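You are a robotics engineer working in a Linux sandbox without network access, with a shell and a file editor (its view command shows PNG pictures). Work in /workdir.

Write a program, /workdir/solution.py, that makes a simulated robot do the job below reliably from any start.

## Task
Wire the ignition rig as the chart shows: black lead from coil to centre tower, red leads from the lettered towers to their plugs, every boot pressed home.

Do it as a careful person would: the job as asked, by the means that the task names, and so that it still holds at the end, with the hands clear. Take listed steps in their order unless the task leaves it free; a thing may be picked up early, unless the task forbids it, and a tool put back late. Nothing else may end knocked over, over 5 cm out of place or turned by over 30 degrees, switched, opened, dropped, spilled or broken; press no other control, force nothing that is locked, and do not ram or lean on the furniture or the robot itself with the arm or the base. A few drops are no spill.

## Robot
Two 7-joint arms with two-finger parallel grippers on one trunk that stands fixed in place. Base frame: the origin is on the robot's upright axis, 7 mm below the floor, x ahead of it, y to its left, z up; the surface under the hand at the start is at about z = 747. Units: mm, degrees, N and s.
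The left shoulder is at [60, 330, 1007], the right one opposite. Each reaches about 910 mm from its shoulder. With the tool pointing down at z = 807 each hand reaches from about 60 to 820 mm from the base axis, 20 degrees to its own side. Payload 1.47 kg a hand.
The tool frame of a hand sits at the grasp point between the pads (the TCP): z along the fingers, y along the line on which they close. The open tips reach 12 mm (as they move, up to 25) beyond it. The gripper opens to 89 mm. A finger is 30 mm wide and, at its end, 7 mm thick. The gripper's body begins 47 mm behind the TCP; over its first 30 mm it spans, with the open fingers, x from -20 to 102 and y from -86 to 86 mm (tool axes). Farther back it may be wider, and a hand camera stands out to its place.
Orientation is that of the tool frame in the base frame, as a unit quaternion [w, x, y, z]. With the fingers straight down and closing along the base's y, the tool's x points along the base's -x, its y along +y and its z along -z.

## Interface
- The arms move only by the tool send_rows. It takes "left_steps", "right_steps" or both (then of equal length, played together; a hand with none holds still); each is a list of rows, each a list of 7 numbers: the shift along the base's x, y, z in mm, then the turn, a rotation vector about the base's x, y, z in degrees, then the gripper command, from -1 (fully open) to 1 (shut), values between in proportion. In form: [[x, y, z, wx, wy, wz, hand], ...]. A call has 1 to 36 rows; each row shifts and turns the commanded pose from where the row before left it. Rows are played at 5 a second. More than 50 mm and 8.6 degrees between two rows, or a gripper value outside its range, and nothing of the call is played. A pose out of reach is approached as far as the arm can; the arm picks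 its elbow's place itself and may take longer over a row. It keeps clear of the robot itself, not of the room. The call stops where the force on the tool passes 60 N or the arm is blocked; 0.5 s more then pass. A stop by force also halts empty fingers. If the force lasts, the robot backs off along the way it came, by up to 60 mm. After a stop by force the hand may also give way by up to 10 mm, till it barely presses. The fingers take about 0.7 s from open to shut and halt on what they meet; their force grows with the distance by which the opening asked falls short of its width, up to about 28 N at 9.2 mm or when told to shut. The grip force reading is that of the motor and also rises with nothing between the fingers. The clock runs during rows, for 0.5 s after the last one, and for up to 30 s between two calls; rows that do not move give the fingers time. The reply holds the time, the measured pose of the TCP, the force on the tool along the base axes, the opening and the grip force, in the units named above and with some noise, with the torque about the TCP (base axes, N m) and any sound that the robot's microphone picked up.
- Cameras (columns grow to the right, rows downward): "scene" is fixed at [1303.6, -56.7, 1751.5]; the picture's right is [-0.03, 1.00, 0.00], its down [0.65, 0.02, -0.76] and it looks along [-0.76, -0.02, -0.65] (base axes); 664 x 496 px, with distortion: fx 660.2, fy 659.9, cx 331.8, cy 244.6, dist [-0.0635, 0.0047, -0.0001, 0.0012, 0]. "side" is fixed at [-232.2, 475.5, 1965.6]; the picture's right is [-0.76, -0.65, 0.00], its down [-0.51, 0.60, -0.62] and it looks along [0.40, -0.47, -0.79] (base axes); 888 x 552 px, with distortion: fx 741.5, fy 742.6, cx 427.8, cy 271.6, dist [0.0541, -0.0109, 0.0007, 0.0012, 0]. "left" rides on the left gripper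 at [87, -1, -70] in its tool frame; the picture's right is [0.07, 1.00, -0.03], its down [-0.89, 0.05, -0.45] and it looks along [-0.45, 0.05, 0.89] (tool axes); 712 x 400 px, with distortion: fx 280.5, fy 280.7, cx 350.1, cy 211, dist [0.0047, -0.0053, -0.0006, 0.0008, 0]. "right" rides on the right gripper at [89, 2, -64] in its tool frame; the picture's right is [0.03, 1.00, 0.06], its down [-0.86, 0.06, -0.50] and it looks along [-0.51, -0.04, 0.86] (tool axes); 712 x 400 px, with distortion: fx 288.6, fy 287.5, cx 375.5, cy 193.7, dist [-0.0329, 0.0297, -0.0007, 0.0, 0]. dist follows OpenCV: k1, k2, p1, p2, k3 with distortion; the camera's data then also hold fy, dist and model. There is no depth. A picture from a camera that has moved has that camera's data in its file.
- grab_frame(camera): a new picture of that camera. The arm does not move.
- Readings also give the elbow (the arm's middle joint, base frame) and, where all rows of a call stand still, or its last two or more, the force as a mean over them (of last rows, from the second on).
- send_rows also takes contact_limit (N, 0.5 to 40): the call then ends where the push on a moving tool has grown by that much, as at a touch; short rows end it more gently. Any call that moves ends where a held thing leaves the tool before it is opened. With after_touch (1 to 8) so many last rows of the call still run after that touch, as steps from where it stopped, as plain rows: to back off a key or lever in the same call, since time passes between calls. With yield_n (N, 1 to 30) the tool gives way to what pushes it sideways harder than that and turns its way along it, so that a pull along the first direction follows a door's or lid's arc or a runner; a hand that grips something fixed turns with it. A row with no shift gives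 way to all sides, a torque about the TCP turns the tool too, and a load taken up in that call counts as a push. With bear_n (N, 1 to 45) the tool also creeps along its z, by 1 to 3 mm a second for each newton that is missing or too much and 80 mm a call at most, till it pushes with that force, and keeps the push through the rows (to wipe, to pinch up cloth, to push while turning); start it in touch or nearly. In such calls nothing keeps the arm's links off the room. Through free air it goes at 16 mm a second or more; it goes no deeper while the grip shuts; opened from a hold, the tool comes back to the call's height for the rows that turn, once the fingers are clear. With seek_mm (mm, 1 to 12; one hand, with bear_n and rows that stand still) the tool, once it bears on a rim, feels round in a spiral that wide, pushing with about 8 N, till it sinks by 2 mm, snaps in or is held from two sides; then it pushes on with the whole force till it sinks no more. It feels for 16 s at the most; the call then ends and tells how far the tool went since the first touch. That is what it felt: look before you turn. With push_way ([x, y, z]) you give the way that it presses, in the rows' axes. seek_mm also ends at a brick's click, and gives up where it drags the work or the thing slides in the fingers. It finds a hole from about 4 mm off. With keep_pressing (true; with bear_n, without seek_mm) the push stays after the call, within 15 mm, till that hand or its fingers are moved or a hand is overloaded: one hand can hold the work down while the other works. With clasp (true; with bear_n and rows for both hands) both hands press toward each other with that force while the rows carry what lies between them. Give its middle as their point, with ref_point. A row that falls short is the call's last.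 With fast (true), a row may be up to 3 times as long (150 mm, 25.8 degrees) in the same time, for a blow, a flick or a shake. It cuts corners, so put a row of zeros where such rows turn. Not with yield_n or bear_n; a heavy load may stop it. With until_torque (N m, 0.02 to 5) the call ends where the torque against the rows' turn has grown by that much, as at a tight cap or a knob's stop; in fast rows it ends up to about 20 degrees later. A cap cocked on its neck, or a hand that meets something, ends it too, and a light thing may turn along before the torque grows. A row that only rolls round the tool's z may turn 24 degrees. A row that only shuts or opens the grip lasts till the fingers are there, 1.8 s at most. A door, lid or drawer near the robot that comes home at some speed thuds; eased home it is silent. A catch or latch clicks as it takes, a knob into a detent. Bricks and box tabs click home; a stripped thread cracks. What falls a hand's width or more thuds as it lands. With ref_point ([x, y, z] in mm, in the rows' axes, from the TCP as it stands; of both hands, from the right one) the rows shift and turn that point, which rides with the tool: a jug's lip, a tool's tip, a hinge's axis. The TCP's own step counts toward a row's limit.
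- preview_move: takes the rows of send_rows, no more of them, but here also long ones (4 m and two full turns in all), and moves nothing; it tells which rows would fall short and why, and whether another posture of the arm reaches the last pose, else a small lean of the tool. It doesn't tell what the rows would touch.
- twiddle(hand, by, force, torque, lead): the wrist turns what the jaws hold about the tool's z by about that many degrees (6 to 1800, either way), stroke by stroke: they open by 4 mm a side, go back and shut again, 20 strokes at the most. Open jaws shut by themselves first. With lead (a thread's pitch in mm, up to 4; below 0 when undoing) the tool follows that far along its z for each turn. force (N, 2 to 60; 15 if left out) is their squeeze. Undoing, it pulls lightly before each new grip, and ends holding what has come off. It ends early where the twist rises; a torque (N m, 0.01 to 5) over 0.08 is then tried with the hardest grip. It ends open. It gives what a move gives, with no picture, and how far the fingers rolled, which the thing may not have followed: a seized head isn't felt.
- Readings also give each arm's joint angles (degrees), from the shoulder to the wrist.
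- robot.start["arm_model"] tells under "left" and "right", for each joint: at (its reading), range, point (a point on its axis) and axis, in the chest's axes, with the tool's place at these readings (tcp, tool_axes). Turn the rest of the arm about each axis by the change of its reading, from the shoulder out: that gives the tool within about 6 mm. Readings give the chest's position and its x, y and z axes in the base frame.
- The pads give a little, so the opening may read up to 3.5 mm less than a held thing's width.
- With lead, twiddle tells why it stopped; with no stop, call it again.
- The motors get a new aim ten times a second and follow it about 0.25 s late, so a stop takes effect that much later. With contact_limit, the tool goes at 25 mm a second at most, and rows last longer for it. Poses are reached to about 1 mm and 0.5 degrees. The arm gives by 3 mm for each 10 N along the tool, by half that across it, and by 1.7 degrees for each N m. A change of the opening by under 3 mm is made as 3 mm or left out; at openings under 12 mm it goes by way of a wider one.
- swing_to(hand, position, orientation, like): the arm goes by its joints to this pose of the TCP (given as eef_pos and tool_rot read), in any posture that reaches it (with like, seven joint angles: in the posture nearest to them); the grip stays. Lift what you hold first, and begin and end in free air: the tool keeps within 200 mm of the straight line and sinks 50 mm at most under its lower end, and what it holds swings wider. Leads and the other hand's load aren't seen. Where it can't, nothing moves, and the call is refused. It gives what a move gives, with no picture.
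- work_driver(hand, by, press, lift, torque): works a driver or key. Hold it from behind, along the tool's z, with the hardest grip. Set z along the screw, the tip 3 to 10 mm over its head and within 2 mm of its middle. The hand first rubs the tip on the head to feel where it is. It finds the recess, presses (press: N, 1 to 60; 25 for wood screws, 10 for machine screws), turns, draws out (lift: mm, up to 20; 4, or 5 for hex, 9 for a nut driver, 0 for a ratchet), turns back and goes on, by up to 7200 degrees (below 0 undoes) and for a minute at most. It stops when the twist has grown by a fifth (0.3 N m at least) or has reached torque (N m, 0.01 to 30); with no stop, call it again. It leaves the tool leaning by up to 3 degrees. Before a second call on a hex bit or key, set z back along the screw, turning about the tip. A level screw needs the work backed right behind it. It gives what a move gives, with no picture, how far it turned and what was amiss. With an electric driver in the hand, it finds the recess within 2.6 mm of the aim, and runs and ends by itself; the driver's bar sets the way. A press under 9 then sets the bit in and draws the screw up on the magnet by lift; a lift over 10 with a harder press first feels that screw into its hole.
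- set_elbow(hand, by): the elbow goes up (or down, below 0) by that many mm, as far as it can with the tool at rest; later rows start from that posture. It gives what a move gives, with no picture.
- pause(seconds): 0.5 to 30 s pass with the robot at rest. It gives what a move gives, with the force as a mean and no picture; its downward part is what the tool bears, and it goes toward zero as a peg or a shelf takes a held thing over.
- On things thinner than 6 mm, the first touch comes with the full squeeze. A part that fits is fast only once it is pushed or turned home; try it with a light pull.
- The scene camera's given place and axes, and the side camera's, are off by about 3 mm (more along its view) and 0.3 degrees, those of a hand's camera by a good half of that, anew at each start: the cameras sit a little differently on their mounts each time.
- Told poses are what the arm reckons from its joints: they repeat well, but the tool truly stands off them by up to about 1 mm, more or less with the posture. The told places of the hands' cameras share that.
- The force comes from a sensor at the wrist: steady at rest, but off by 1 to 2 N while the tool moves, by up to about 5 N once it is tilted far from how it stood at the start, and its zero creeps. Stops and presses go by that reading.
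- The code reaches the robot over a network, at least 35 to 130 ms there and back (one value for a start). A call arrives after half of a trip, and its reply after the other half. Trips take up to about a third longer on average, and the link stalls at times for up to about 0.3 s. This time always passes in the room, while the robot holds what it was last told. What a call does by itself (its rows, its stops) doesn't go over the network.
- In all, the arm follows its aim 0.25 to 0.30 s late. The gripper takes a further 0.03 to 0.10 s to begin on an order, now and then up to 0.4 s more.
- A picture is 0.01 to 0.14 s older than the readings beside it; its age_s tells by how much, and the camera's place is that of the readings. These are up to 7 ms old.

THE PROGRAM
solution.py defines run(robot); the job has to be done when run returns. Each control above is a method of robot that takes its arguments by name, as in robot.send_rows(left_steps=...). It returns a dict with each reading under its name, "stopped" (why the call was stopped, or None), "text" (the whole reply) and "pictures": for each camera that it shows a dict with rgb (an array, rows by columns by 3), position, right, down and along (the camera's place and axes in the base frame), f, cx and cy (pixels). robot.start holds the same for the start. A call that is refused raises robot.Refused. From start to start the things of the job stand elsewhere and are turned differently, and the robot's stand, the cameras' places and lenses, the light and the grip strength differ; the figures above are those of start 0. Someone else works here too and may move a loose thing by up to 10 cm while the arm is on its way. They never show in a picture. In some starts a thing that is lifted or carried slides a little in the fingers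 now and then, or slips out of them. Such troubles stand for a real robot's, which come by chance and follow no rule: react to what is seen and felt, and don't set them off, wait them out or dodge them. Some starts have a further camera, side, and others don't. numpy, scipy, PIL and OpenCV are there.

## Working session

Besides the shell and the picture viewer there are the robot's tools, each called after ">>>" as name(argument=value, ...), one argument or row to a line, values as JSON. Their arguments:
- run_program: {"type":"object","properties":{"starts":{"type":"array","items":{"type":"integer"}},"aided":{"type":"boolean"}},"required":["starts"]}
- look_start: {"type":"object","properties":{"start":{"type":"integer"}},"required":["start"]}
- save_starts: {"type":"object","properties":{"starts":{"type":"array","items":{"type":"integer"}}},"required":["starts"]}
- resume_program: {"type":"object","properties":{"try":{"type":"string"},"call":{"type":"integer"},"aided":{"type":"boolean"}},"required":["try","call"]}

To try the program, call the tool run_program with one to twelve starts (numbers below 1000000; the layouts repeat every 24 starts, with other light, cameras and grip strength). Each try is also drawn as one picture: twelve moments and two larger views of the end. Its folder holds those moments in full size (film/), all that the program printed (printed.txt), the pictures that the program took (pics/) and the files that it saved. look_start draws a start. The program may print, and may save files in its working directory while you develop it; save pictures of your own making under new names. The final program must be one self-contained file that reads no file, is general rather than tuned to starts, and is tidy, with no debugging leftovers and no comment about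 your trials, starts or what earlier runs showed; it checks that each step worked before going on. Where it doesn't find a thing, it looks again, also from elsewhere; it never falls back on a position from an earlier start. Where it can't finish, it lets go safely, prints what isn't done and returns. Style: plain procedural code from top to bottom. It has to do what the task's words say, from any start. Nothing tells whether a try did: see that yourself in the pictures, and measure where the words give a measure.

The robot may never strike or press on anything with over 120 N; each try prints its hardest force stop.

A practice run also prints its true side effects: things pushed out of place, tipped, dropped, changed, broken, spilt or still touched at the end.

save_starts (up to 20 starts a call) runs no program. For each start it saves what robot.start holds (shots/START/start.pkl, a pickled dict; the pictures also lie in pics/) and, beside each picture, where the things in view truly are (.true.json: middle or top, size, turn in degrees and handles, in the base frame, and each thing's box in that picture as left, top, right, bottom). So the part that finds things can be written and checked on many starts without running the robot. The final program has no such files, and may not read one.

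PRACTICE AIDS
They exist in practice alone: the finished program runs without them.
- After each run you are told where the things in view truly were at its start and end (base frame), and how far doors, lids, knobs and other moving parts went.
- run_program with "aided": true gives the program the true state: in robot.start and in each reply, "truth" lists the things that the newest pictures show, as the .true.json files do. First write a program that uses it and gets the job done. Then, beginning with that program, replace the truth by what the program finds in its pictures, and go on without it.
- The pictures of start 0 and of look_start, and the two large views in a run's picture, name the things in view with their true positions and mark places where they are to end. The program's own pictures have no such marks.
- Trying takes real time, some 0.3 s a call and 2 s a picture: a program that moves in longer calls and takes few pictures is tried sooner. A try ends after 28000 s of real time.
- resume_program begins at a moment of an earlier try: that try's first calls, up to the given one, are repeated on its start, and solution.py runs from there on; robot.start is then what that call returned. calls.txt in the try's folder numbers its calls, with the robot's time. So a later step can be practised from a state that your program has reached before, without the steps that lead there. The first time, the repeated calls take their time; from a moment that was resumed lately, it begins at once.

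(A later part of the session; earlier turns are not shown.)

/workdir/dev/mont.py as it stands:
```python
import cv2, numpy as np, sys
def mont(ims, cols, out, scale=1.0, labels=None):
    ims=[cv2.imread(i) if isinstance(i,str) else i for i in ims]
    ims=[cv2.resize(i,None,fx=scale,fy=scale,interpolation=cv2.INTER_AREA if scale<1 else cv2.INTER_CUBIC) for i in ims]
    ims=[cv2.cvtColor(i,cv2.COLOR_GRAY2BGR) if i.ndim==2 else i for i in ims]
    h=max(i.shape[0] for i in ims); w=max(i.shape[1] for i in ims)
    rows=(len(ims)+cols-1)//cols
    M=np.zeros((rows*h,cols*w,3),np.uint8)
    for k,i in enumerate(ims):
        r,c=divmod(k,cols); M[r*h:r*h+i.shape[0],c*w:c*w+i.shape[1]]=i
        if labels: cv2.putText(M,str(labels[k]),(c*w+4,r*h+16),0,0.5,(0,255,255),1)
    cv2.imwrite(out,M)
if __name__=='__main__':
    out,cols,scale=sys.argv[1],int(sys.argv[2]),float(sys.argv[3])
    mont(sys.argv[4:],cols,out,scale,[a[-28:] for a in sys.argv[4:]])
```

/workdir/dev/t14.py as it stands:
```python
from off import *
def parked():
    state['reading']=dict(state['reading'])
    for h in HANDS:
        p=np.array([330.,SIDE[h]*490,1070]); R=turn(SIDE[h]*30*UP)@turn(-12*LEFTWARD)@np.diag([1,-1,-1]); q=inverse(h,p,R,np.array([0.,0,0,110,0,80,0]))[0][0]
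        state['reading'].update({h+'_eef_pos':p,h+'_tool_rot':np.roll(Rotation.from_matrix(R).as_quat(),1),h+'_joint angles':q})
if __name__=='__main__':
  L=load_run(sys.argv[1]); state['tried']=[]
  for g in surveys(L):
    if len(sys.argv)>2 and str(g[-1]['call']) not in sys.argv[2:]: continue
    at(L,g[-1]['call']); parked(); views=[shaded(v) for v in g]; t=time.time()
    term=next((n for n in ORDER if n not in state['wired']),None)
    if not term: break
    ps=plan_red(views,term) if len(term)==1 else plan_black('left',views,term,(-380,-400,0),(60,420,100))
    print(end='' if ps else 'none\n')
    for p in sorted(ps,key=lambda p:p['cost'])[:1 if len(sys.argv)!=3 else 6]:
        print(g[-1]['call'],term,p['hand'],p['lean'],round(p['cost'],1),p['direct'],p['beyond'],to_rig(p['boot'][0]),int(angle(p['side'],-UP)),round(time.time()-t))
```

>>> run_program(
  starts=[12000,12001,12002,12003,12005,12007,12009,12011,12014,12016,12019,12022],
)

```text
start 12000: the program ran to its end; ended at 843 s after 536 calls; force stops 0; side effects: none; picture: runs/031_start12000/film.png
truly, at the start (base frame, mm): black ignition lead middle [417.0, 20.0, 752.0]; black lead boot middle [431.0, 171.0, 756.0], turned -3.0 degrees; black lead boot middle [391.0, -128.0, 756.0], turned -4.0 degrees; red ignition lead middle [262.0, -97.0, 751.0]; red lead boot middle [235.0, 155.0, 756.0], turned 11.0 degrees; red lead boot middle [220.0, -347.0, 756.0], turned -18.0 degrees; red ignition lead middle [335.0, -14.0, 752.0]; red lead boot middle [391.0, 226.0, 756.0], turned -7.0 degrees; red lead boot middle [331.0, -266.0, 757.0], turned -2.0 degrees; red ignition lead middle [337.0, -146.0, 754.0]; red lead boot middle [267.0, 101.0, 756.0], turned -158.0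 degrees; red lead boot middle [387.0, -399.0, 756.0], turned 8.0 degrees; red ignition lead middle [464.0, 31.0, 751.0]; red lead boot middle [471.0, 287.0, 756.0], turned 8.0 degrees; red lead boot middle [426.0, -222.0, 756.0], turned -20.0 degrees; wiring chart middle [709.0, -256.0, 882.0], turned -92.0 degrees
truly, at the end (base frame, mm): black ignition lead middle [551.0, 6.0, 967.0]; black lead boot middle [541.0, 74.0, 886.0], turned -48.0 degrees; black lead boot middle [535.0, -50.0, 894.0], turned -120.0 degrees; red ignition lead middle [442.0, -197.0, 893.0]; red lead boot middle [556.0, -77.0, 881.0], turned 87.0 degrees; red lead boot middle [481.0, -336.0, 798.0], turned 83.0 degrees; red ignition lead middle [404.0, -160.0, 884.0]; red lead boot middle [508.0, -73.0, 881.0], turned -11.0 degrees; red lead boot middle [487.0, -227.0, 797.0], turned 86.0 degrees; red ignition lead middle [458.0, -148.0, 871.0]; red lead boot middle [560.0, -26.0, 881.0], turned -55.0 degrees; red lead boot middle [484.0, -282.0, 797.0], turned 86.0 degrees; red ignition lead middle [415.0, -102.0, 890.0]; red lead boot middle [511.0, -24.0, 881.0], turned -18.0 degrees; red lead boot middle [490.0, -172.0, 797.0], turned 87.0 degrees
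Every boot is home.

start 12001: the program ran to its end; ended at 843 s after 531 calls; force stops 0; side effects: none; picture: runs/031_start12001/film.png
truly, at the start (base frame, mm): black ignition lead middle [589.0, 101.0, 759.0]; black lead boot middle [664.0, 233.0, 760.0], turned -37.0 degrees; black lead boot middle [496.0, -18.0, 759.0], turned -41.0 degrees; red ignition lead middle [321.0, -34.0, 754.0]; red lead boot middle [401.0, 207.0, 759.0], turned -25.0 degrees; red lead boot middle [308.0, -286.0, 759.0], turned 9.0 degrees; red ignition lead middle [376.0, 28.0, 757.0]; red lead boot middle [399.0, 279.0, 759.0], turned -36.0 degrees; red lead boot middle [356.0, -227.0, 759.0], turned -10.0 degrees; red ignition lead middle [555.0, -155.0, 761.0]; red lead boot middle [516.0, 89.0, 760.0], turned 13.0 degrees; red lead boot middle [476.0, -384.0, 760.0], turned -55.0 degrees; red ignition lead middle [455.0, -1.0, 754.0]; red lead boot middle [498.0, 253.0, 759.0], turned -10.0 degrees; red lead boot middle [406.0, -253.0, 759.0], turned -10.0 degrees
truly, at the end (base frame, mm): black ignition lead middle [666.0, 65.0, 970.0]; black lead boot middle [676.0, 125.0, 887.0], turned -64.0 degrees; black lead boot middle [647.0, 3.0, 895.0], turned -111.0 degrees; red ignition lead middle [402.0, -98.0, 765.0]; red lead boot middle [378.0, 147.0, 759.0], turned -5.0 degrees; red lead boot middle [543.0, -270.0, 799.0], turned 81.0 degrees; red ignition lead middle [524.0, -83.0, 881.0]; red lead boot middle [665.0, -27.0, 882.0], turned 68.0 degrees; red lead boot middle [556.0, -217.0, 800.0], turned 78.0 degrees; red ignition lead middle [472.0, 64.0, 768.0]; red lead boot middle [547.0, 280.0, 760.0], turned -48.0 degrees; red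 lead boot middle [582.0, -110.0, 800.0], turned 79.0 degrees; red ignition lead middle [467.0, 25.0, 765.0]; red lead boot middle [498.0, 270.0, 759.0], turned -13.0 degrees; red lead boot middle [569.0, -164.0, 800.0], turned 79.0 degrees
Looking again: no lead for it is in sight and in reach.
Looking again: no lead for it is in sight and in reach.
Looking again: no lead for it is in sight and in reach.
Looking again: no lead for it is in sight and in reach.
Looking again: no lead for it is in sight and in reach.
Looking again: no lead for it is in sight and in reach.
Looking again: no lead for it is in sight and in reach.
Looking again: no lead for it is in sight and in reach.
Looking again: no lead for it is in sight and in reach.
Giving up: no attempt worked.
Not done: B, D, A.

start 12002: the program ran to its end; ended at 872 s after 577 calls; force stops 0; side effects: none; picture: runs/031_start12002/film.png
truly, at the start (base frame, mm): black ignition lead middle [525.0, 40.0, 739.0]; black lead boot middle [518.0, 184.0, 743.0], turned -4.0 degrees; black lead boot middle [517.0, -103.0, 743.0], turned -18.0 degrees; red ignition lead middle [336.0, -39.0, 739.0]; red lead boot middle [354.0, 216.0, 743.0], turned -7.0 degrees; red lead boot middle [299.0, -290.0, 743.0], turned -14.0 degrees; red ignition lead middle [370.0, -49.0, 739.0]; red lead boot middle [379.0, 205.0, 743.0], turned 1.0 degrees; red lead boot middle [332.0, -300.0, 743.0], turned -6.0 degrees; red ignition lead middle [398.0, -118.0, 739.0]; red lead boot middle [409.0, 138.0, 743.0], turned -3.0 degrees; red lead boot middle [382.0, -373.0, 743.0], turned -3.0 degrees; red ignition lead middle [425.0, -133.0, 739.0]; red lead boot middle [488.0, 110.0, 743.0], turned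 -28.0 degrees; red lead boot middle [440.0, -382.0, 743.0], turned 22.0 degrees
truly, at the end (base frame, mm): black ignition lead middle [630.0, 77.0, 948.0]; black lead boot middle [629.0, 144.0, 869.0], turned -53.0 degrees; black lead boot middle [622.0, 18.0, 877.0], turned -66.0 degrees; red ignition lead middle [522.0, -47.0, 906.0]; red lead boot middle [598.0, 45.0, 865.0], turned -16.0 degrees; red lead boot middle [579.0, -104.0, 785.0], turned 82.0 degrees; red ignition lead middle [536.0, -79.0, 857.0]; red lead boot middle [647.0, 42.0, 865.0], turned -10.0 degrees; red lead boot middle [572.0, -213.0, 784.0], turned 86.0 degrees; red ignition lead middle [529.0, -105.0, 839.0]; red lead boot middle [644.0, -8.0, 865.0], turned 85.0 degrees; red lead boot middle [568.0, -267.0, 784.0], turned 85.0 degrees; red ignition lead middle [503.0, -77.0, 878.0]; red lead boot middle [594.0, -4.0, 865.0], turned 5.0 degrees; red lead boot middle [576.0, -159.0, 784.0], turned 92.0 degrees
Every boot is home.

start 12003: the program ran to its end; ended at 830 s after 538 calls; force stops 0; side effects: none; picture: runs/031_start12003/film.png
truly, at the start (base frame, mm): black ignition lead middle [464.0, 43.0, 747.0]; black lead boot middle [513.0, 185.0, 751.0], turned -20.0 degrees; black lead boot middle [404.0, -96.0, 751.0], turned 152.0 degrees; red ignition lead middle [242.0, -158.0, 746.0]; red lead boot middle [283.0, 94.0, 751.0], turned -16.0 degrees; red lead boot middle [222.0, -413.0, 751.0], turned -2.0 degrees; red ignition lead middle [308.0, -32.0, 746.0]; red lead boot middle [340.0, 222.0, 751.0], turned -7.0 degrees; red lead boot middle [275.0, -286.0, 751.0], turned -7.0 degrees; red ignition lead middle [382.0, -30.0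, 746.0]; red lead boot middle [427.0, 221.0, 751.0], turned -9.0 degrees; red lead boot middle [312.0, -276.0, 751.0], turned -19.0 degrees; red ignition lead middle [448.0, -122.0, 749.0]; red lead boot middle [416.0, 129.0, 758.0], turned 14.0 degrees; red lead boot middle [420.0, -373.0, 751.0], turned -15.0 degrees; wiring chart middle [760.0, -318.0, 878.0], turned -83.0 degrees
truly, at the end (base frame, mm): black ignition lead middle [564.0, 11.0, 958.0]; black lead boot middle [561.0, 74.0, 877.0], turned -5.0 degrees; black lead boot middle [550.0, -50.0, 885.0], turned -149.0 degrees; red ignition lead middle [455.0, -196.0, 888.0]; red lead boot middle [571.0, -78.0, 874.0], turned 78.0 degrees; red lead boot middle [489.0, -335.0, 793.0], turned 82.0 degrees; red ignition lead middle [470.0, -146.0, 876.0]; red lead boot middle [576.0, -27.0, 874.0], turned -13.0 degrees; red lead boot middle [494.0, -281.0, 792.0], turned 84.0 degrees; red ignition lead middle [422.0, -144.0, 867.0]; red lead boot middle [523.0, -72.0, 873.0], turned -12.0 degrees; red lead boot middle [499.0, -226.0, 792.0], turned 88.0 degrees; red ignition lead middle [438.0, -101.0, 900.0]; red lead boot middle [528.0, -23.0, 873.0], turned 11.0 degrees; red lead boot middle [504.0, -171.0, 792.0], turned -98.0 degrees
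Every boot is home.

start 12005: the program ran to its end; ended at 934 s after 616 calls; force stops 0; side effects: none; picture: runs/031_start12005/film.png
truly, at the start (base frame, mm): black ignition lead middle [510.0, 123.0, 741.0]; black lead boot middle [499.0, 274.0, 745.0], turned 13.0 degrees; black lead boot middle [524.0, -28.0, 745.0], turned 12.0 degrees; red ignition lead middle [336.0, -7.0, 740.0]; red lead boot middle [358.0, 249.0, 745.0], turned -7.0 degrees; red lead boot middle [336.0, -264.0, 745.0], turned 6.0 degrees; red ignition lead middle [403.0, -202.0, 740.0]; red lead boot middle [386.0, 50.0, 745.0], turned 14.0 degrees; red lead boot middle [361.0, -454.0, 745.0], turned -12.0 degrees; red ignition lead middle [446.0, -40.0, 740.0]; red lead boot middle [382.0, 206.0, 745.0], turned 11.0 degrees; red lead boot middle [455.0, -294.0, 745.0], turned -7.0 degrees; red ignition lead middle [490.0, -97.0, 740.0]; red lead boot middle [448.0, 157.0, 745.0], turned 9.0 degrees; red lead boot middle [524.0, -352.0, 745.0], turned 8.0 degrees
truly, at the end (base frame, mm): black ignition lead middle [620.0, 70.0, 956.0]; black lead boot middle [607.0, 134.0, 874.0], turned -40.0 degrees; black lead boot middle [618.0, 9.0, 882.0], turned -143.0 degrees; red ignition lead middle [559.0, -98.0, 880.0]; red lead boot middle [641.0, 36.0, 869.0], turned -1.0 degrees; red lead boot middle [602.0, -228.0, 786.0], turned 93.0 degrees; red ignition lead middle [546.0, -142.0, 871.0]; red lead boot middle [645.0, -13.0, 869.0], turned 101.0 degrees; red lead boot middle [606.0, -282.0, 786.0], turned 94.0 degrees; red ignition lead middle [519.0, -106.0, 890.0]; red lead boot middle [596.0, -18.0, 869.0], turned 27.0 degrees; red lead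 boot middle [597.0, -173.0, 786.0], turned 96.0 degrees; red ignition lead middle [513.0, -60.0, 890.0]; red lead boot middle [592.0, 32.0, 869.0], turned -15.0 degrees; red lead boot middle [592.0, -118.0, 786.0], turned 97.0 degrees
Every boot is home.

start 12007: the program ran to its end; ended at 1020 s after 668 calls; force stops 0; side effects: none; picture: runs/031_start12007/film.png
truly, at the start (base frame, mm): black ignition lead middle [460.0, 97.0, 736.0]; black lead boot middle [450.0, 246.0, 740.0], turned -7.0 degrees; black lead boot middle [513.0, -41.0, 740.0], turned 33.0 degrees; red ignition lead middle [328.0, -28.0, 736.0]; red lead boot middle [267.0, 221.0, 740.0], turned 13.0 degrees; red lead boot middle [384.0, -277.0, 740.0], turned 13.0 degrees; red ignition lead middle [352.0, 38.0, 736.0]; red lead boot middle [279.0, 282.0, 740.0], turned 17.0 degrees; red lead boot middle [404.0, -213.0, 740.0], turned 10.0 degrees; red ignition lead middle [390.0, -53.0, 736.0]; red lead boot middle [346.0, 199.0, 740.0], turned 4.0 degrees; red lead boot middle [438.0, -305.0, 740.0], turned 10.0 degrees; red ignition lead middle [463.0, -116.0, 736.0]; red lead boot middle [399.0, 126.0, 740.0], turned 7.0 degrees; red lead boot middle [528.0, -361.0, 740.0], turned 6.0 degrees
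truly, at the end (base frame, mm): black ignition lead middle [597.0, 149.0, 948.0]; black lead boot middle [574.0, 209.0, 867.0], turned -33.0 degrees; black lead boot middle [600.0, 87.0, 875.0], turned -90.0 degrees; red ignition lead middle [534.0, -46.0, 904.0]; red lead boot middle [580.0, 57.0, 863.0], turned 44.0 degrees; red lead boot middle [603.0, -97.0, 782.0], turned 100.0 degrees; red ignition lead middle [544.0, -67.0, 853.0]; red lead boot middle [629.0, 67.0, 863.0], turned 103.0 degrees; red lead boot middle [625.0, -203.0, 781.0], turned 100.0 degrees; red ignition lead middle [553.0, -21.0, 837.0]; red lead boot middle [619.0, 116.0, 863.0], turned 24.0 degrees; red lead boot middle [614.0, -150.0, 781.0], turned 103.0 degrees; red ignition lead middle [503.0, 0.0, 887.0]; red lead boot middle [570.0, 106.0, 863.0], turned -19.0 degrees; red lead boot middle [591.0, -43.0, 781.0], turned 104.0 degrees
Looking again: the boot is not where it was seen.
Looking again: the boot is not where it was seen.
Looking again: the lead has to be laid aside first.
Every boot is home.

start 12009: the program ran to its end; ended at 813 s after 521 calls; force stops 0; side effects: none; picture: runs/031_start12009/film.png
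truly, at the start (base frame, mm): black ignition lead middle [503.0, 65.0, 737.0]; black lead boot middle [491.0, 215.0, 740.0], turned -2.0 degrees; black lead boot middle [527.0, -84.0, 740.0], turned 11.0 degrees; red ignition lead middle [341.0, -2.0, 736.0]; red lead boot middle [362.0, 253.0, 740.0], turned -8.0 degrees; red lead boot middle [335.0, -258.0, 740.0], turned 2.0 degrees; red ignition lead middle [478.0, 70.0, 741.0]; red lead boot middle [522.0, 318.0, 740.0], turned -2.0 degrees; red lead boot middle [363.0, -153.0, 741.0], turned -46.0 degrees; red ignition lead middle [418.0, -51.0, 736.0]; red lead boot middle [394.0, 202.0, 740.0], turned 11.0 degrees; red lead boot middle [412.0, -307.0, 740.0], turned -2.0 degrees; red ignition lead middle [453.0, 53.0, 736.0]; red lead boot middle [448.0, 310.0, 740.0], turned 1.0 degrees; red lead boot middle [453.0, -203.0, 740.0], turned 1.0 degrees
truly, at the end (base frame, mm): black ignition lead middle [636.0, 114.0, 949.0]; black lead boot middle [631.0, 178.0, 867.0], turned -48.0 degrees; black lead boot middle [625.0, 53.0, 875.0], turned -90.0 degrees; red ignition lead middle [536.0, -96.0, 878.0]; red lead boot middle [647.0, 26.0, 864.0], turned 92.0 degrees; red lead boot middle [576.0, -234.0, 783.0], turned 81.0 degrees; red ignition lead middle [512.0, -1.0, 885.0]; red lead boot middle [601.0, 79.0, 863.0], turned -22.0 degrees; red lead boot middle [584.0, -70.0, 782.0], turned 86.0 degrees; red ignition lead middle [549.0, -44.0, 869.0]; red lead boot middle [650.0, 77.0, 863.0], turned -9.0 degrees; red lead boot middle [579.0, -180.0, 782.0], turned 86.0 degrees; red ignition lead middle [507.0, -47.0, 880.0]; red lead boot middle [599.0, 30.0, 863.0], turned 23.0 degrees; red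 lead boot middle [581.0, -125.0, 782.0], turned 88.0 degrees
Every boot is home.

start 12011: the program ran to its end; ended at 1079 s after 681 calls; force stops 0; side effects: none; picture: runs/031_start12011/film.png
truly, at the start (base frame, mm): black ignition lead middle [506.0, 138.0, 757.0]; black lead boot middle [529.0, 286.0, 758.0], turned -8.0 degrees; black lead boot middle [458.0, -4.0, 760.0], turned -29.0 degrees; red ignition lead middle [287.0, -58.0, 754.0]; red lead boot middle [282.0, 196.0, 758.0], turned -10.0 degrees; red lead boot middle [352.0, -305.0, 758.0], turned 22.0 degrees; red ignition lead middle [393.0, 95.0, 754.0]; red lead boot middle [421.0, 351.0, 758.0], turned -7.0 degrees; red lead boot middle [359.0, -160.0, 758.0], turned -7.0 degrees; red ignition lead middle [410.0, -190.0, 755.0]; red lead boot middle [377.0, 66.0, 760.0], turned -3.0 degrees; red lead boot middle [449.0, -444.0, 758.0], turned 12.0 degrees; red ignition lead middle [491.0, 2.0, 754.0]; red lead boot middle [465.0, 258.0, 758.0], turned 5.0 degrees; red lead boot middle [512.0, -254.0, 758.0], turned 5.0 degrees
truly, at the end (base frame, mm): black ignition lead middle [609.0, 111.0, 968.0]; black lead boot middle [594.0, 176.0, 887.0], turned -47.0 degrees; black lead boot middle [599.0, 51.0, 895.0], turned -101.0 degrees; red ignition lead middle [499.0, -22.0, 919.0]; red lead boot middle [573.0, 75.0, 883.0], turned -14.0 degrees; red lead boot middle [566.0, -76.0, 800.0], turned 88.0 degrees; red ignition lead middle [527.0, -51.0, 866.0]; red lead boot middle [621.0, 77.0, 883.0], turned 6.0 degrees; red lead boot middle [570.0, -185.0, 800.0], turned 91.0 degrees; red ignition lead middle [522.0, -81.0, 847.0]; red lead boot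 middle [623.0, 27.0, 883.0], turned 61.0 degrees; red lead boot middle [572.0, -238.0, 799.0], turned 87.0 degrees; red ignition lead middle [488.0, -57.0, 880.0]; red lead boot middle [575.0, 25.0, 883.0], turned 6.0 degrees; red lead boot middle [568.0, -130.0, 799.0], turned 96.0 degrees
Looking again: the boot did not snap home.
Looking again: the lead has to be laid aside first.
Every boot is home.

start 12014: the program ran to its end; ended at 1019 s after 651 calls; force stops 0; side effects: none; picture: runs/031_start12014/film.png
truly, at the start (base frame, mm): black ignition lead middle [486.0, 70.0, 754.0]; black lead boot middle [504.0, 217.0, 752.0], turned -6.0 degrees; black lead boot middle [437.0, -70.0, 752.0], turned 160.0 degrees; red ignition lead middle [360.0, 64.0, 751.0]; red lead boot middle [368.0, 317.0, 752.0], turned 3.0 degrees; red lead boot middle [311.0, -185.0, 752.0], turned -16.0 degrees; red ignition lead middle [361.0, -10.0, 749.0]; red lead boot middle [339.0, 244.0, 752.0], turned 4.0 degrees; red lead boot middle [378.0, -264.0, 752.0], turned 4.0 degrees; red ignition lead middle [485.0, 68.0, 749.0]; red lead boot middle [471.0, 322.0, 752.0], turned 3.0 degrees; red lead boot middle [494.0, -187.0, 752.0], turned 2.0 degrees; red ignition lead middle [460.0, -11.0, 748.0]; red lead boot middle [407.0, 231.0, 752.0], turned 25.0 degrees; red lead boot middle [425.0, -258.0, 753.0], turned -19.0 degrees
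truly, at the end (base frame, mm): black ignition lead middle [635.0, 94.0, 958.0]; black lead boot middle [624.0, 158.0, 878.0], turned -1.0 degrees; black lead boot middle [624.0, 33.0, 886.0], turned -149.0 degrees; red ignition lead middle [538.0, -113.0, 888.0]; red lead boot middle [646.0, 8.0, 875.0], turned 78.0 degrees; red lead boot middle [588.0, -255.0, 796.0], turned 75.0 degrees; red ignition lead middle [553.0, -68.0, 878.0]; red lead boot middle [648.0, 58.0, 874.0], turned -5.0 degrees; red lead boot middle [589.0, -201.0, 794.0], turned 89.0 degrees; red ignition lead middle [514.0, -26.0, 896.0]; red lead boot middle [599.0, 58.0, 874.0], turned -17.0 degrees; red lead boot middle [589.0, -91.0, 794.0], turned 92.0 degrees; red ignition lead middle [511.0, -78.0, 886.0]; red lead boot middle [599.0, 9.0, 874.0], turned 32.0 degrees; red lead boot middle [589.0, -146.0, 794.0], turned 95.0 degrees
Looking again: the lead has slipped in the right hand.
Looking again: the boot did not snap home.
Every boot is home.

start 12016: the program ran to its end; ended at 839 s after 535 calls; force stops 0; side effects: none; picture: runs/031_start12016/film.png
truly, at the start (base frame, mm): black ignition lead middle [584.0, -44.0, 745.0]; black lead boot middle [510.0, 88.0, 745.0], turned 28.0 degrees; black lead boot middle [633.0, -187.0, 746.0], turned 1.0 degrees; red ignition lead middle [539.0, -144.0, 742.0]; red lead boot middle [417.0, 81.0, 745.0], turned 17.0 degrees; red lead boot middle [658.0, -372.0, 745.0], turned -151.0 degrees; red ignition lead middle [474.0, -2.0, 745.0]; red lead boot middle [389.0, 238.0, 745.0], turned 23.0 degrees; red lead boot middle [521.0, -253.0, 745.0], turned 1.0 degrees; red ignition lead middle [519.0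, -133.0, 740.0]; red lead boot middle [463.0, 118.0, 745.0], turned 12.0 degrees; red lead boot middle [570.0, -385.0, 745.0], turned 12.0 degrees; red ignition lead middle [574.0, 0.0, 740.0]; red lead boot middle [479.0, 239.0, 745.0], turned 21.0 degrees; red lead boot middle [665.0, -241.0, 745.0], turned 20.0 degrees
truly, at the end (base frame, mm): black ignition lead middle [695.0, 123.0, 955.0]; black lead boot middle [669.0, 183.0, 873.0], turned -29.0 degrees; black lead boot middle [699.0, 60.0, 882.0], turned -84.0 degrees; red ignition lead middle [655.0, -57.0, 905.0]; red lead boot middle [679.0, 32.0, 869.0], turned -148.0 degrees; red lead boot middle [702.0, -123.0, 786.0], turned -77.0 degrees; red ignition lead middle [654.0, -55.0, 878.0]; red lead boot middle [715.0, 91.0, 869.0], turned 4.0 degrees; red lead boot middle [715.0, -176.0, 786.0], turned 100.0 degrees; red ignition lead middle [644.0, -96.0, 866.0]; red lead boot middle [726.0, 42.0, 869.0], turned 106.0 degrees; red lead boot middle [727.0, -228.0, 785.0], turned 100.0 degrees; red ignition lead middle [603.0, -23.0, 890.0]; red lead boot middle [668.0, 79.0, 868.0], turned -4.0 degrees; red lead boot middle [690.0, -69.0, 786.0], turned 103.0 degrees
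Every boot is home.

start 12019: the program ran to its end; ended at 930 s after 594 calls; force stops 0; side effects: none; picture: runs/031_start12019/film.png
truly, at the start (base frame, mm): black ignition lead middle [499.0, 201.0, 739.0]; black lead boot middle [530.0, 343.0, 743.0], turned -31.0 degrees; black lead boot middle [510.0, 52.0, 743.0], turned 10.0 degrees; red ignition lead middle [312.0, -1.0, 738.0]; red lead boot middle [338.0, 254.0, 743.0], turned -6.0 degrees; red lead boot middle [281.0, -255.0, 743.0], turned -6.0 degrees; red ignition lead middle [388.0, 138.0, 741.0]; red lead boot middle [431.0, 390.0, 743.0], turned -8.0 degrees; red lead boot middle [323.0, -109.0, 743.0], turned -18.0 degrees; red ignition lead middle [387.0, 28.0, 738.0]; red lead boot middle [371.0, 278.0, 743.0], turned 24.0 degrees; red lead boot middle [346.0, -223.0, 743.0], turned -12.0 degrees; red ignition lead middle [448.0, -76.0, 738.0]; red lead boot middle [462.0, 180.0, 743.0], turned -1.0 degrees; red lead boot middle [420.0, -330.0, 743.0], turned -6.0 degrees
truly, at the end (base frame, mm): black ignition lead middle [632.0, 130.0, 950.0]; black lead boot middle [629.0, 195.0, 869.0], turned -45.0 degrees; black lead boot middle [615.0, 70.0, 877.0], turned -65.0 degrees; red ignition lead middle [519.0, -71.0, 880.0]; red lead boot middle [636.0, 43.0, 866.0], turned 81.0 degrees; red lead boot middle [547.0, -213.0, 785.0], turned 79.0 degrees; red ignition lead middle [490.0, -20.0, 879.0]; red lead boot middle [588.0, 49.0, 865.0], turned 20.0 degrees; red lead boot middle [560.0, -104.0, 784.0], turned 85.0 degrees; red ignition lead middle [533.0, -21.0, 862.0]; red lead boot middle [642.0, 93.0, 865.0], turned -11.0 degrees; red lead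 boot middle [554.0, -159.0, 784.0], turned 83.0 degrees; red ignition lead middle [500.0, 23.0, 887.0]; red lead boot middle [593.0, 98.0, 865.0], turned -25.0 degrees; red lead boot middle [566.0, -50.0, 784.0], turned 84.0 degrees
Every boot is home.

start 12022: the program ran to its end; ended at 879 s after 574 calls; force stops 0; side effects: none; picture: runs/031_start12022/film.png
truly, at the start (base frame, mm): black ignition lead middle [494.0, 135.0, 737.0]; black lead boot middle [480.0, 285.0, 741.0], turned 10.0 degrees; black lead boot middle [495.0, -16.0, 741.0], turned 5.0 degrees; red ignition lead middle [285.0, 63.0, 736.0]; red lead boot middle [302.0, 316.0, 741.0], turned -11.0 degrees; red lead boot middle [336.0, -185.0, 741.0], turned 22.0 degrees; red ignition lead middle [392.0, 150.0, 739.0]; red lead boot middle [452.0, 400.0, 741.0], turned 168.0 degrees; red lead boot middle [312.0, -93.0, 748.0], turned -24.0 degrees; red ignition lead middle [385.0, -69.0, 736.0]; red lead boot middle [343.0, 182.0, 741.0], turned 13.0 degrees; red lead boot middle [379.0, -324.0, 741.0], turned -8.0 degrees; red ignition lead middle [440.0, 52.0, 739.0]; red lead boot middle [340.0, 285.0, 742.0], turned 26.0 degrees; red lead boot middle [489.0, -199.0, 741.0], turned 8.0 degrees; wiring chart middle [803.0, -165.0, 856.0], turned -100.0 degrees
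truly, at the end (base frame, mm): black ignition lead middle [600.0, 200.0, 952.0]; black lead boot middle [589.0, 262.0, 869.0], turned -37.0 degrees; black lead boot middle [592.0, 137.0, 878.0], turned -98.0 degrees; red ignition lead middle [521.0, 35.0, 875.0]; red lead boot middle [616.0, 163.0, 865.0], turned -4.0 degrees; red lead boot middle [561.0, -98.0, 782.0], turned 88.0 degrees; red ignition lead middle [512.0, 35.0, 824.0]; red lead boot middle [568.0, 112.0, 865.0], turned 1.0 degrees; red lead boot middle [559.0, -44.0, 782.0], turned 92.0 degrees; red ignition lead middle [507.0, -6.0, 866.0]; red lead boot middle [617.0, 112.0, 865.0], turned 130.0 degrees; red lead boot middle [562.0, -153.0, 782.0], turned -91.0 degrees; red ignition lead middle [482.0, 74.0, 886.0]; red lead boot middle [567.0, 161.0, 865.0], turned -27.0 degrees; red lead boot middle [558.0, 11.0, 782.0], turned 93.0 degrees
Every boot is home.
```

View /workdir/runs/031_start12001/film.png

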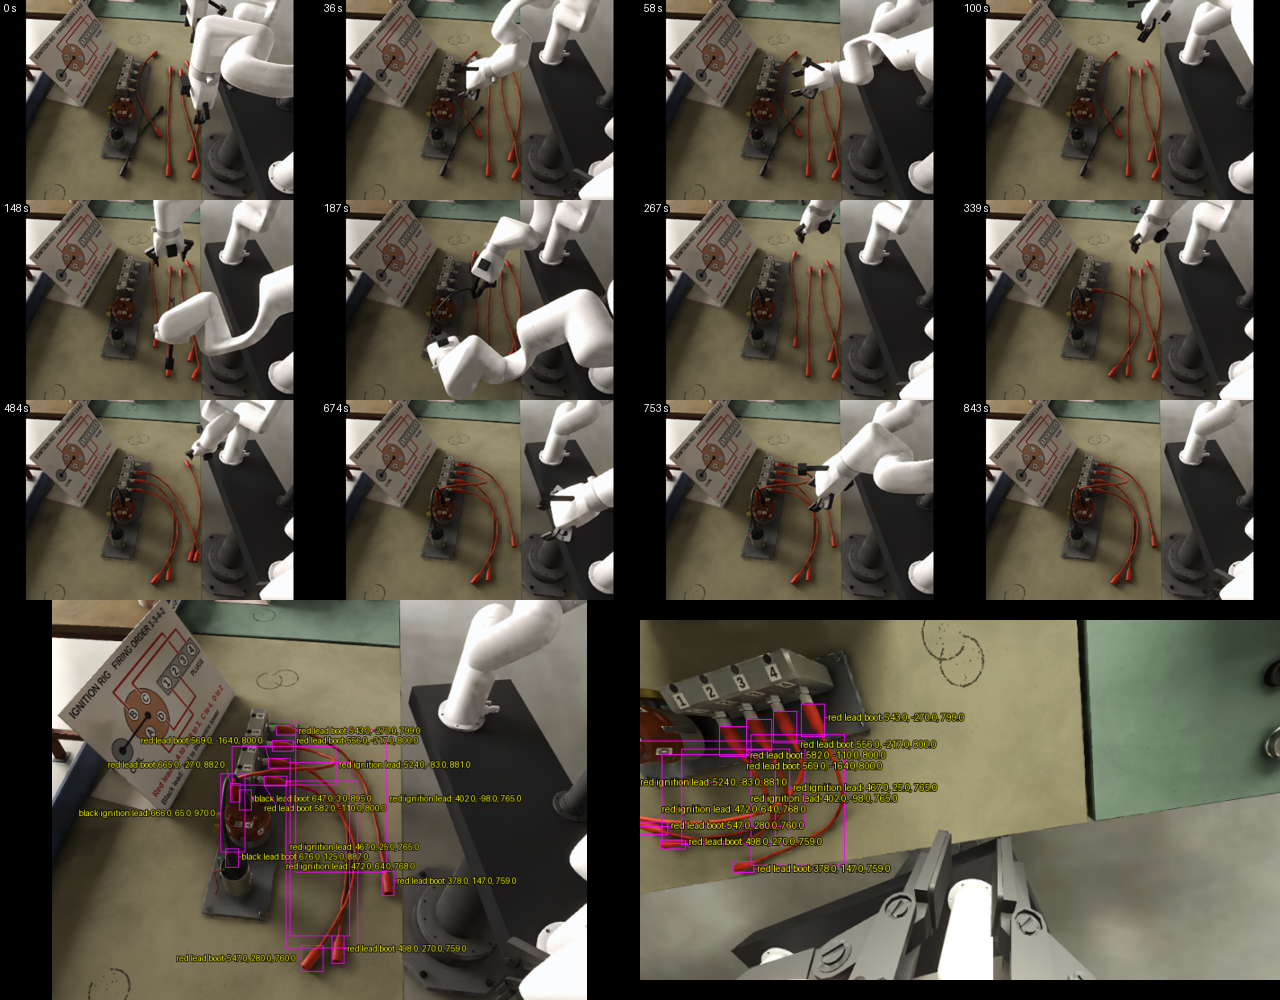

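>>> save_starts(
  starts=[12001],
)

```text
shots/12001: start.pkl, pics/000_scene.true.json, pics/000_right.true.json, pics/000_left.true.json, pics/000_side.true.json
```

```bash
cd /workdir/dev; cat plain.py t36.py ptop.py; ls ../runs/031_start12001/pics | tail -70 | tr '\n' ' '
```

```text
exec(open('/workdir/dev/off.py').read()); exec(open('/workdir/dev/t14.py').read().split('if __name__')[0].split('\n',1)[1])
import json
def load_plain(run):
    d='/workdir/runs/'+run; st=pickle.load(open('/workdir/shots/'+run.split('start')[1]+'/start.pkl','rb'))
    state.update(reading=dict(st),model=st['arm_model'],chest=np.array(st['chest position']),heard='',wired={},held={},camera={},tried=[],mount=dict.fromkeys(HANDS,np.zeros(6)),rig=np.array([650,0,741,0.]))
    state['mate']={a:b for p in [('coil','centre'),'A1','B3','C4','D2'] for a,b in (p,p[::-1])}
    for h in HANDS:
        c=st['pictures'][h]; p,R=tool_pose(h); state['camera'][h]=((c['position']-p)@R,np.array([c[k] for k in('right','down','along')])@R)
    parked(); base=dict(state['reading']); V={}
    for f in sorted(glob.glob(d+'/pics/*.png')):
        n,h=os.path.basename(f)[:-4].split('_')
        if int(n)<3: continue
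        c={k:np.array(x) if isinstance(x,list) else x for k,x in json.load(open(f[:-3]+'json')).items()}; c['rgb']=cv2.imread(f)[...,::-1].copy()
        v=oldview(h,c,None); R=v['axes'].T@state['camera'][h][1]
        state['reading']={**base,h+'_eef_pos':v['position']-R@state['camera'][h][0],h+'_tool_rot':np.roll(Rotation.from_matrix(R).as_quat(),1)}
        v['hidden']=hidden_by_robot(v); V[int(n)]=v
    state['reading']=base
    if not os.path.exists('/tmp/'+run+'.pkl'):
        vs=list(V.values()); rig,s=search_rig(vs[:3]); pickle.dump(fit_rig(vs[:11],rig),open('/tmp/'+run+'.pkl','wb'))
    state['rig'],state['mount'],n=pickle.load(open('/tmp/'+run+'.pkl','rb'))
    return {k:remounted(v,state['mount'][v['hand']]) for k,v in V.items()}
exec(open('plain.py').read())
V=load_plain(sys.argv[1]); print(state['rig'])
term=sys.argv[2]; state['wired']=list(ORDER[:ORDER.index(term)])
pg=plan_grips; tc=trace_cable
def plan_grips(hands,boot,terminal,loose,extra=0.,beyond=0):
    ps=pg(hands,boot,terminal,loose,extra,beyond)
    print('    plan',to_rig(boot[0]).astype(int),'x',round(extra),'b',beyond,[(p['hand'][0],p['lean'],int(p['cost']),int(p['direct'])) for p in sorted(ps,key=lambda p:p['cost'])[:3]]); return ps
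def trace_cable(views,boot,ends,claimed=()):
    r=tc(views,boot,ends,claimed); print('  trace',to_rig(boot[0]).astype(int),r[0].astype(int),len(r[2])); return r
def note(k,*a):
    if k=='boots': print('  ',[(to_rig(b[0]).astype(int).tolist(),round(float(s),2)) for b,s in zip(a[1],a[2])])
for a in sys.argv[3:]:
    a,b=map(int,a.split('-')); print(a,b); plan_red([shaded(v) for k,v in V.items() if a<=k<=b],term)
exec(open('plain.py').read())
# ptop.py cols run a-b ... : top view of surveys of a plain run
V=load_plain(sys.argv[2]); ims=[]
for a in sys.argv[3:]:
    lo,hi=map(int,a.split('-')); vs=[v for k,v in V.items() if lo<=k<=hi]
    P=from_rig(grid(np.arange(80,-430,-1.4),np.arange(460,-540,-1.4),[6])[:,:,0])
    st=np.array([np.where(resample(v['hidden'],project(v,P),1)[...,None],np.nan,resample(bgr(v),project(v,P))) for v in vs])
    ims.append(np.nan_to_num(np.nanmean(st,0)).astype(np.uint8))
mont(ims,int(sys.argv[1]),'/workdir/v/a.png',1,sys.argv[3:])
489_left.json 489_left.png 491_left.json 491_left.png 494_left.json 494_left.png 498_left.json 498_left.png 500_left.json 500_left.png 503_left.json 503_left.png 505_left.json 505_left.png 507_left.json 507_left.png 510_left.json 510_left.png 514_left.json 514_left.png 516_left.json 516_left.png 519_left.json 519_left.png 521_left.json 521_left.png 523_left.json 523_left.png 526_left.json 526_left.png 530_left.json 530_left.png 533_left.json 533_left.png 535_left.json 535_left.png 537_left.json 537_left.png 539_left.json 539_left.png 542_left.json 542_left.png 546_left.json 546_left.png 548_left.json 548_left.png 550_left.json 550_left.png 552_left.json 552_left.png 555_left.json 555_left.png 558_left.json 558_left.png 562_left.json 562_left.png 564_left.json 564_left.png 567_left.json 567_left.png 569_left.json 569_left.png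 571_left.json 571_left.png 574_left.json 574_left.png 578_left.json 578_left.png 580_left.json 580_left.png 
```

```bash
cd /workdir/dev; ./build.sh debug >/dev/null; ls ../runs/031_start12001/pics | grep png | sed 's/.png//' | tr '\n' ' '; cat off.py; cat build.sh; cat debug.py parts/debug.py 2>/dev/null | head -130
```

```text
000_left 000_right 000_scene 000_side 001_left 002_right 012_left 019_right 022_right 026_right 028_right 032_right 036_right 046_left 052_left 055_left 060_left 069_right 078_left 081_left 083_left 085_left 089_left 091_left 097_left 099_left 115_right 118_right 122_right 124_right 189_right 191_right 193_right 195_right 197_right 200_right 206_right 208_right 236_right 239_right 241_right 243_right 245_right 247_right 253_right 255_right 283_right 285_right 287_right 289_right 291_right 293_right 299_right 301_right 330_right 333_right 335_right 337_right 339_right 341_right 347_right 349_right 379_left 381_left 383_left 386_left 391_left 393_left 398_left 400_left 439_left 441_left 443_left 446_left 450_left 452_left 455_left 457_left 459_left 462_left 466_left 468_left 471_left 473_left 475_left 478_left 483_left 485_left 487_left 489_left 491_left 494_left 498_left 500_left 503_left 505_left 507_left 510_left 514_left 516_left 519_left 521_left 523_left 526_left 530_left 533_left 535_left 537_left 539_left 542_left 546_left 548_left 550_left 552_left 555_left 558_left 562_left 564_left 567_left 569_left 571_left 574_left 578_left 580_left import glob,pickle,sys,time,os
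sys.path.insert(0,'/workdir/dev')
for f in sorted(glob.glob('/workdir/dev/parts/*.py')): exec(compile(open(f).read(),f,'exec'))
from mont import mont
np.set_printoptions(precision=1,suppress=True,linewidth=200)
def oldview(h,c,r):
    v={k:c[k] for k in('rgb','f','fy','cx','cy','dist')}
    v.update(hand=h,told=(c['position'],np.array([c['right'],c['down'],c['along']])),hidden=np.zeros(c['rgb'].shape[:2],np.uint8))
    return remounted(v,np.zeros(6))
def load_run(d):
    d='/workdir/runs/'+d; L=pickle.load(open(d+'/log.pkl','rb')); state.update(L['state'])
    files=sorted([f for f in glob.glob(d+'/pics/*.png') if not os.path.basename(f).startswith('000_')],key=lambda f:int(os.path.basename(f).split('_')[0]))[-len(L['views']):]
    assert len(files)==len(L['views']),(len(files),len(L['views']))
    for v,f in zip(L['views'],files):
        v['rgb']=cv2.imread(f)[...,::-1].copy(); v['hidden']=cv2.imdecode(v['hidden'],0); v['file']=f
    return L
def bgr(v): return v['rgb'][...,::-1].copy()
def note(*a): pass
_s=open('/workdir/dev/debug.py').read(); exec(_s[_s.index('def truth_leads'):_s.index('def nearest_truth')])
def groups(L,key):
    out=[];prev=None
    for v in L['views']:
        if key in v['where']:
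            if prev is not None and v['index']==prev+1: out[-1].append(v)
            else: out.append([v])
            prev=v['index']
    return out
def at(L,call):
    v=[v for v in L['views'] if v['call']<=call][-1]; state['reading']=v['reading']; state['wired']=list(v['wired']); state['held']={}; return v
def notes(L,kind): return [(L['views'][n[1]-1]['call'],)+n[2:] for n in L['notes'] if n[0]==kind]
def surveys(L):
    out=[]
    for g in groups(L,'survey'):
        ends=sorted({n[1] for n in L['notes'] if n[0] in('seated','boots') and g[0]['index']<n[1]<=g[-1]['index']+1})
        a=g[0]['index']
        for e in ends:
            if e-a>2: out.append(L['views'][a:e])
            a=e
    return out
#!/bin/bash
cd /workdir/dev
case $1 in
 aided) cat parts/*.py aided.py debug.py > ../solution.py;;
 debug) cat parts/*.py debug.py > ../solution.py;;
 final) cat parts/*.py | grep -v '#DEBUG' > ../solution.py;;
esac
python3 -m pyflakes ../solution.py 2>/dev/null || python3 -m py_compile ../solution.py
wc -l ../solution.py

# ---------------------------------------------------------------- development only
import pickle, traceback, time
np.set_printoptions(precision=1, suppress=True, linewidth=220)
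LOG = {"views": [], "calls": [], "notes": []}
def log(control, arguments, reply):
    hand = arguments.get("hand") or ("left" if "left_steps" in arguments else "right")
    rows = arguments.get(hand + "_steps")
    what = np.sum(rows, 0)[:6] if rows else np.array(arguments.get("like", []))
    LOG["calls"].append(f"{len(LOG['calls']) + len(LOG['views']) + 3} t={reply['clock']} {control} {hand} {what} "
                        f"{ {k: v for k, v in arguments.items() if k in ('contact_limit', 'bear_n', 'seek_mm')} } -> {reply[hand + '_eef_pos']} F{reply[hand + '_force']} "
                        f"w{reply[hand + '_grip_width']} q{np.array(reply[hand + '_joint angles']).astype(int)} {reply['stopped'] or ''} {reply.get('heard', '')}")
    if reply.get("heard") not in (None, "snap") or (reply["stopped"] and "contact_limit" not in arguments):
        print(" !!", LOG["calls"][-1].split()[0], control, hand, (reply["stopped"] or "")[:70], reply.get("heard", ""), end="")
def log_view(view, reply):
    view["index"] = len(LOG["views"])
    view["call"] = len(LOG["calls"]) + len(LOG["views"]) + 3
    view["truth"] = reply.get("truth")
    view["tool"] = tool_pose(view["hand"])
    view["reading"] = {k: v for k, v in state["reading"].items() if k.startswith(("left", "right"))}
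    view["width"] = reading(view["hand"], "grip_width")
    view["where"] = "/".join(f.name for f in traceback.extract_stack()[-5:-2])
    view["wired"] = list(state["wired"])
    LOG["views"].append({**view, "rgb": None, "hidden": cv2.imencode(".png", view["hidden"])[1]})
def truth_leads(views):
    leads = []
    for view in views:
        things = view["truth"] or []
        for t in things:
            if "corners" in t and "lead" in t["name"]:
                ends = np.unique(np.array(t["corners"]), axis=0)
                for b in things:
                    if "boot" in b["name"] and b["name"][:3] == t["name"][:3]:
                        c = np.array(b["centre"]); d = norm(ends - c)
                        if abs(d.min() - b["size"][2] * 0.455) < 2:
                            a = unit(c - ends[d.argmin()])
                            leads.append((t["name"][:3], np.array([c + a * b["size"][2] / 2, a]), np.array(t["corners"])))
    out = []
    for l in leads[::-1]:
        if all(norm(l[1][0] - o[1][0]) > 6 for o in out):
            out.append(l)
    return out
def nearest_truth(point, n=1):
    return min(truth_leads(LOG["views"][-n:]), key=lambda l: norm(l[1][0] - point), default=None)
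def say(*a):
    print("", *a, end="")
def note(kind, *data):
    LOG["notes"].append((kind, len(LOG["views"]), *data))
    n = len(LOG["calls"]) + len(LOG["views"]) + 2
    if kind == "rig":
        say("rig", data[0].astype(int), round(float(data[1]), 2), data[2])
    elif kind == "chart":
        say("chart", data[0], int(data[1].min()))
    elif kind == "boots" and data[0] == "black":
        say("bl", *[f"{s:.2f}" for s in data[2][:3]])
    elif kind == "pairs":
        anchors, costs, boots = data
        for name, c, e in zip(anchors, costs, linear_sum_assignment(np.c_[costs, np.full((4, 4), 35.)[:len(costs)]])[1]):
            l = nearest_truth(boots[e][0], 6) if e < len(boots) else None
            wrong = l and norm(l[2] - seat_of(name)[0] + 43 * seat_of(name)[1]).min() > 15
            if e >= len(boots) or wrong or c[e] > 18:
                say(f"{name}>" + (f"{c[e]:.0f}" if e < len(boots) else "none") + ("WRONG" if wrong else ""))
    elif kind == "plan":
        p = data[0]
        say(f"\n{n}", p["terminal"], p["hand"][0] + str(p["lean"]), f"c{p['cost']:.0f}", "" if p["direct"] else f"ASIDE{p['beyond']}", to_rig(p["boot"][0]).astype(int))
    elif kind == "close":
        prior, boots, lengths, scores, same, best = data
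        l = nearest_truth(boots[best][0])
        say(f"s{scores[best]:.2f}", f"m{norm(boots[best][0] - prior[0]):.0f}", f"e{norm(boots[best][0] - l[1][0]):.0f}" if l else "")
    elif kind == "held":
        p, R = tool_pose(data[0]); l = nearest_truth(p + R @ data[1])
        text = f"w{data[3]:.0f}"
        if l:
            a = l[1][1] @ R; e = (l[1][0] - p) @ R - data[1]; s, c = np.sin(np.radians(data[2])), np.cos(np.radians(data[2]))
            text += f"({e[0] * s + e[2] * c:.0f},{e[2] * s - e[0] * c:.0f},{np.degrees(np.arctan2(a[0], a[2])) - data[2]:.0f})"
        f = norm(reading(data[0], "force"))
        say(text + (f"F{f:.0f}" if f > 4 else ""))
    elif kind == "short":
        say(f"sh{data[0]:.0f}")
    elif kind == "depth":
        say(f"d{data[2]:.0f}"); LOG["push"] = 0
    elif kind == "push":
        LOG["push"] = max(LOG["push"], data[1])
    elif kind == "relaxed":
        say(f"{LOG['push']:.0f}N@{data[0]:.0f}", data[2].replace("snap", "!"))
    elif kind == "seated" and data[1] < 0.65:
        say("seated", data[0], f"{data[1]:.2f}")
plain_run = run
def run(robot):
    try:
        plain_run(robot)
    except Exception:
        print(traceback.format_exc())
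    print("END clock", state["reading"]["clock"], "cpu", round(time.process_time()), "wired", list(state["wired"]))
    LOG["state"] = {k: v for k, v in state.items() if k in ("rig", "mount", "model", "chest", "camera", "wired", "mate")}
    pickle.dump(LOG, open("log.pkl", "wb"))
    open("moves.txt", "w").write("\n".join(LOG["calls"]))
    print(" " * 3000)
```

```bash
cd /workdir/dev; ./build.sh final; python t36.py 031_start12001 C 379-393; python t36.py 031_start12001 B 439-452; python ptop.py 2 031_start12001 379-393 439-452
```

```text
1364 ../solution.py
[646.    3.6 748.1 -13.8]
379 393
   [([-148, 266, 10], 0.8), ([-204, 248, 10], 0.78), ([-301, 143, 13], 0.64), ([-290, 119, 12], 0.63), ([-253, -100, 6], 0.57), ([-182, -91, 18], 0.56), ([-217, 90, 6], 0.52), ([-217, -8, 8], 0.51), ([-198, -188, 17], 0.51), ([-200, 185, 6], 0.47)]
  trace [ -11 -125   51] [ 4 14 99 99 99 99 99 99 99 90] 43
  trace [ -11 -180   51] [16  4 99 99 99 99 49 99 99 36] 43
  trace [ -10 -234   51] [99 99  5 13 99 99 99 99 99 96] 43
  trace [ -10 -289   51] [99 99 15  5 99 99 99 99 99 99] 43
    plan [-290  119   12] x 0 b 0 [('l', 45, 4, 1), ('l', 55, 4, 1), ('r', 45, 5, 1)]
[646.    3.6 748.1 -13.8]
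439 452
   [([-297, 99, 10], 0.82), ([-148, 266, 9], 0.8), ([-204, 248, 10], 0.79), ([-182, -91, 18], 0.57), ([-217, 94, 7], 0.53), ([-216, -11, 8], 0.51), ([-201, 183, 6], 0.47)]
  trace [ -11 -125   51] [99  4 12 99 88 99 78] 43
  trace [ -11 -180   51] [99 16  5 99 44 99 33] 43
  trace [ -10 -234   51] [99 99 99 99 99 99 99] 43
  trace [ -10 -234   51] [99 99 99 99 99 99 99] 43/workdir/dev/ptop.py:8: RuntimeWarning: Mean of empty slice
  ims.append(np.nan_to_num(np.nanmean(st,0)).astype(np.uint8))
```

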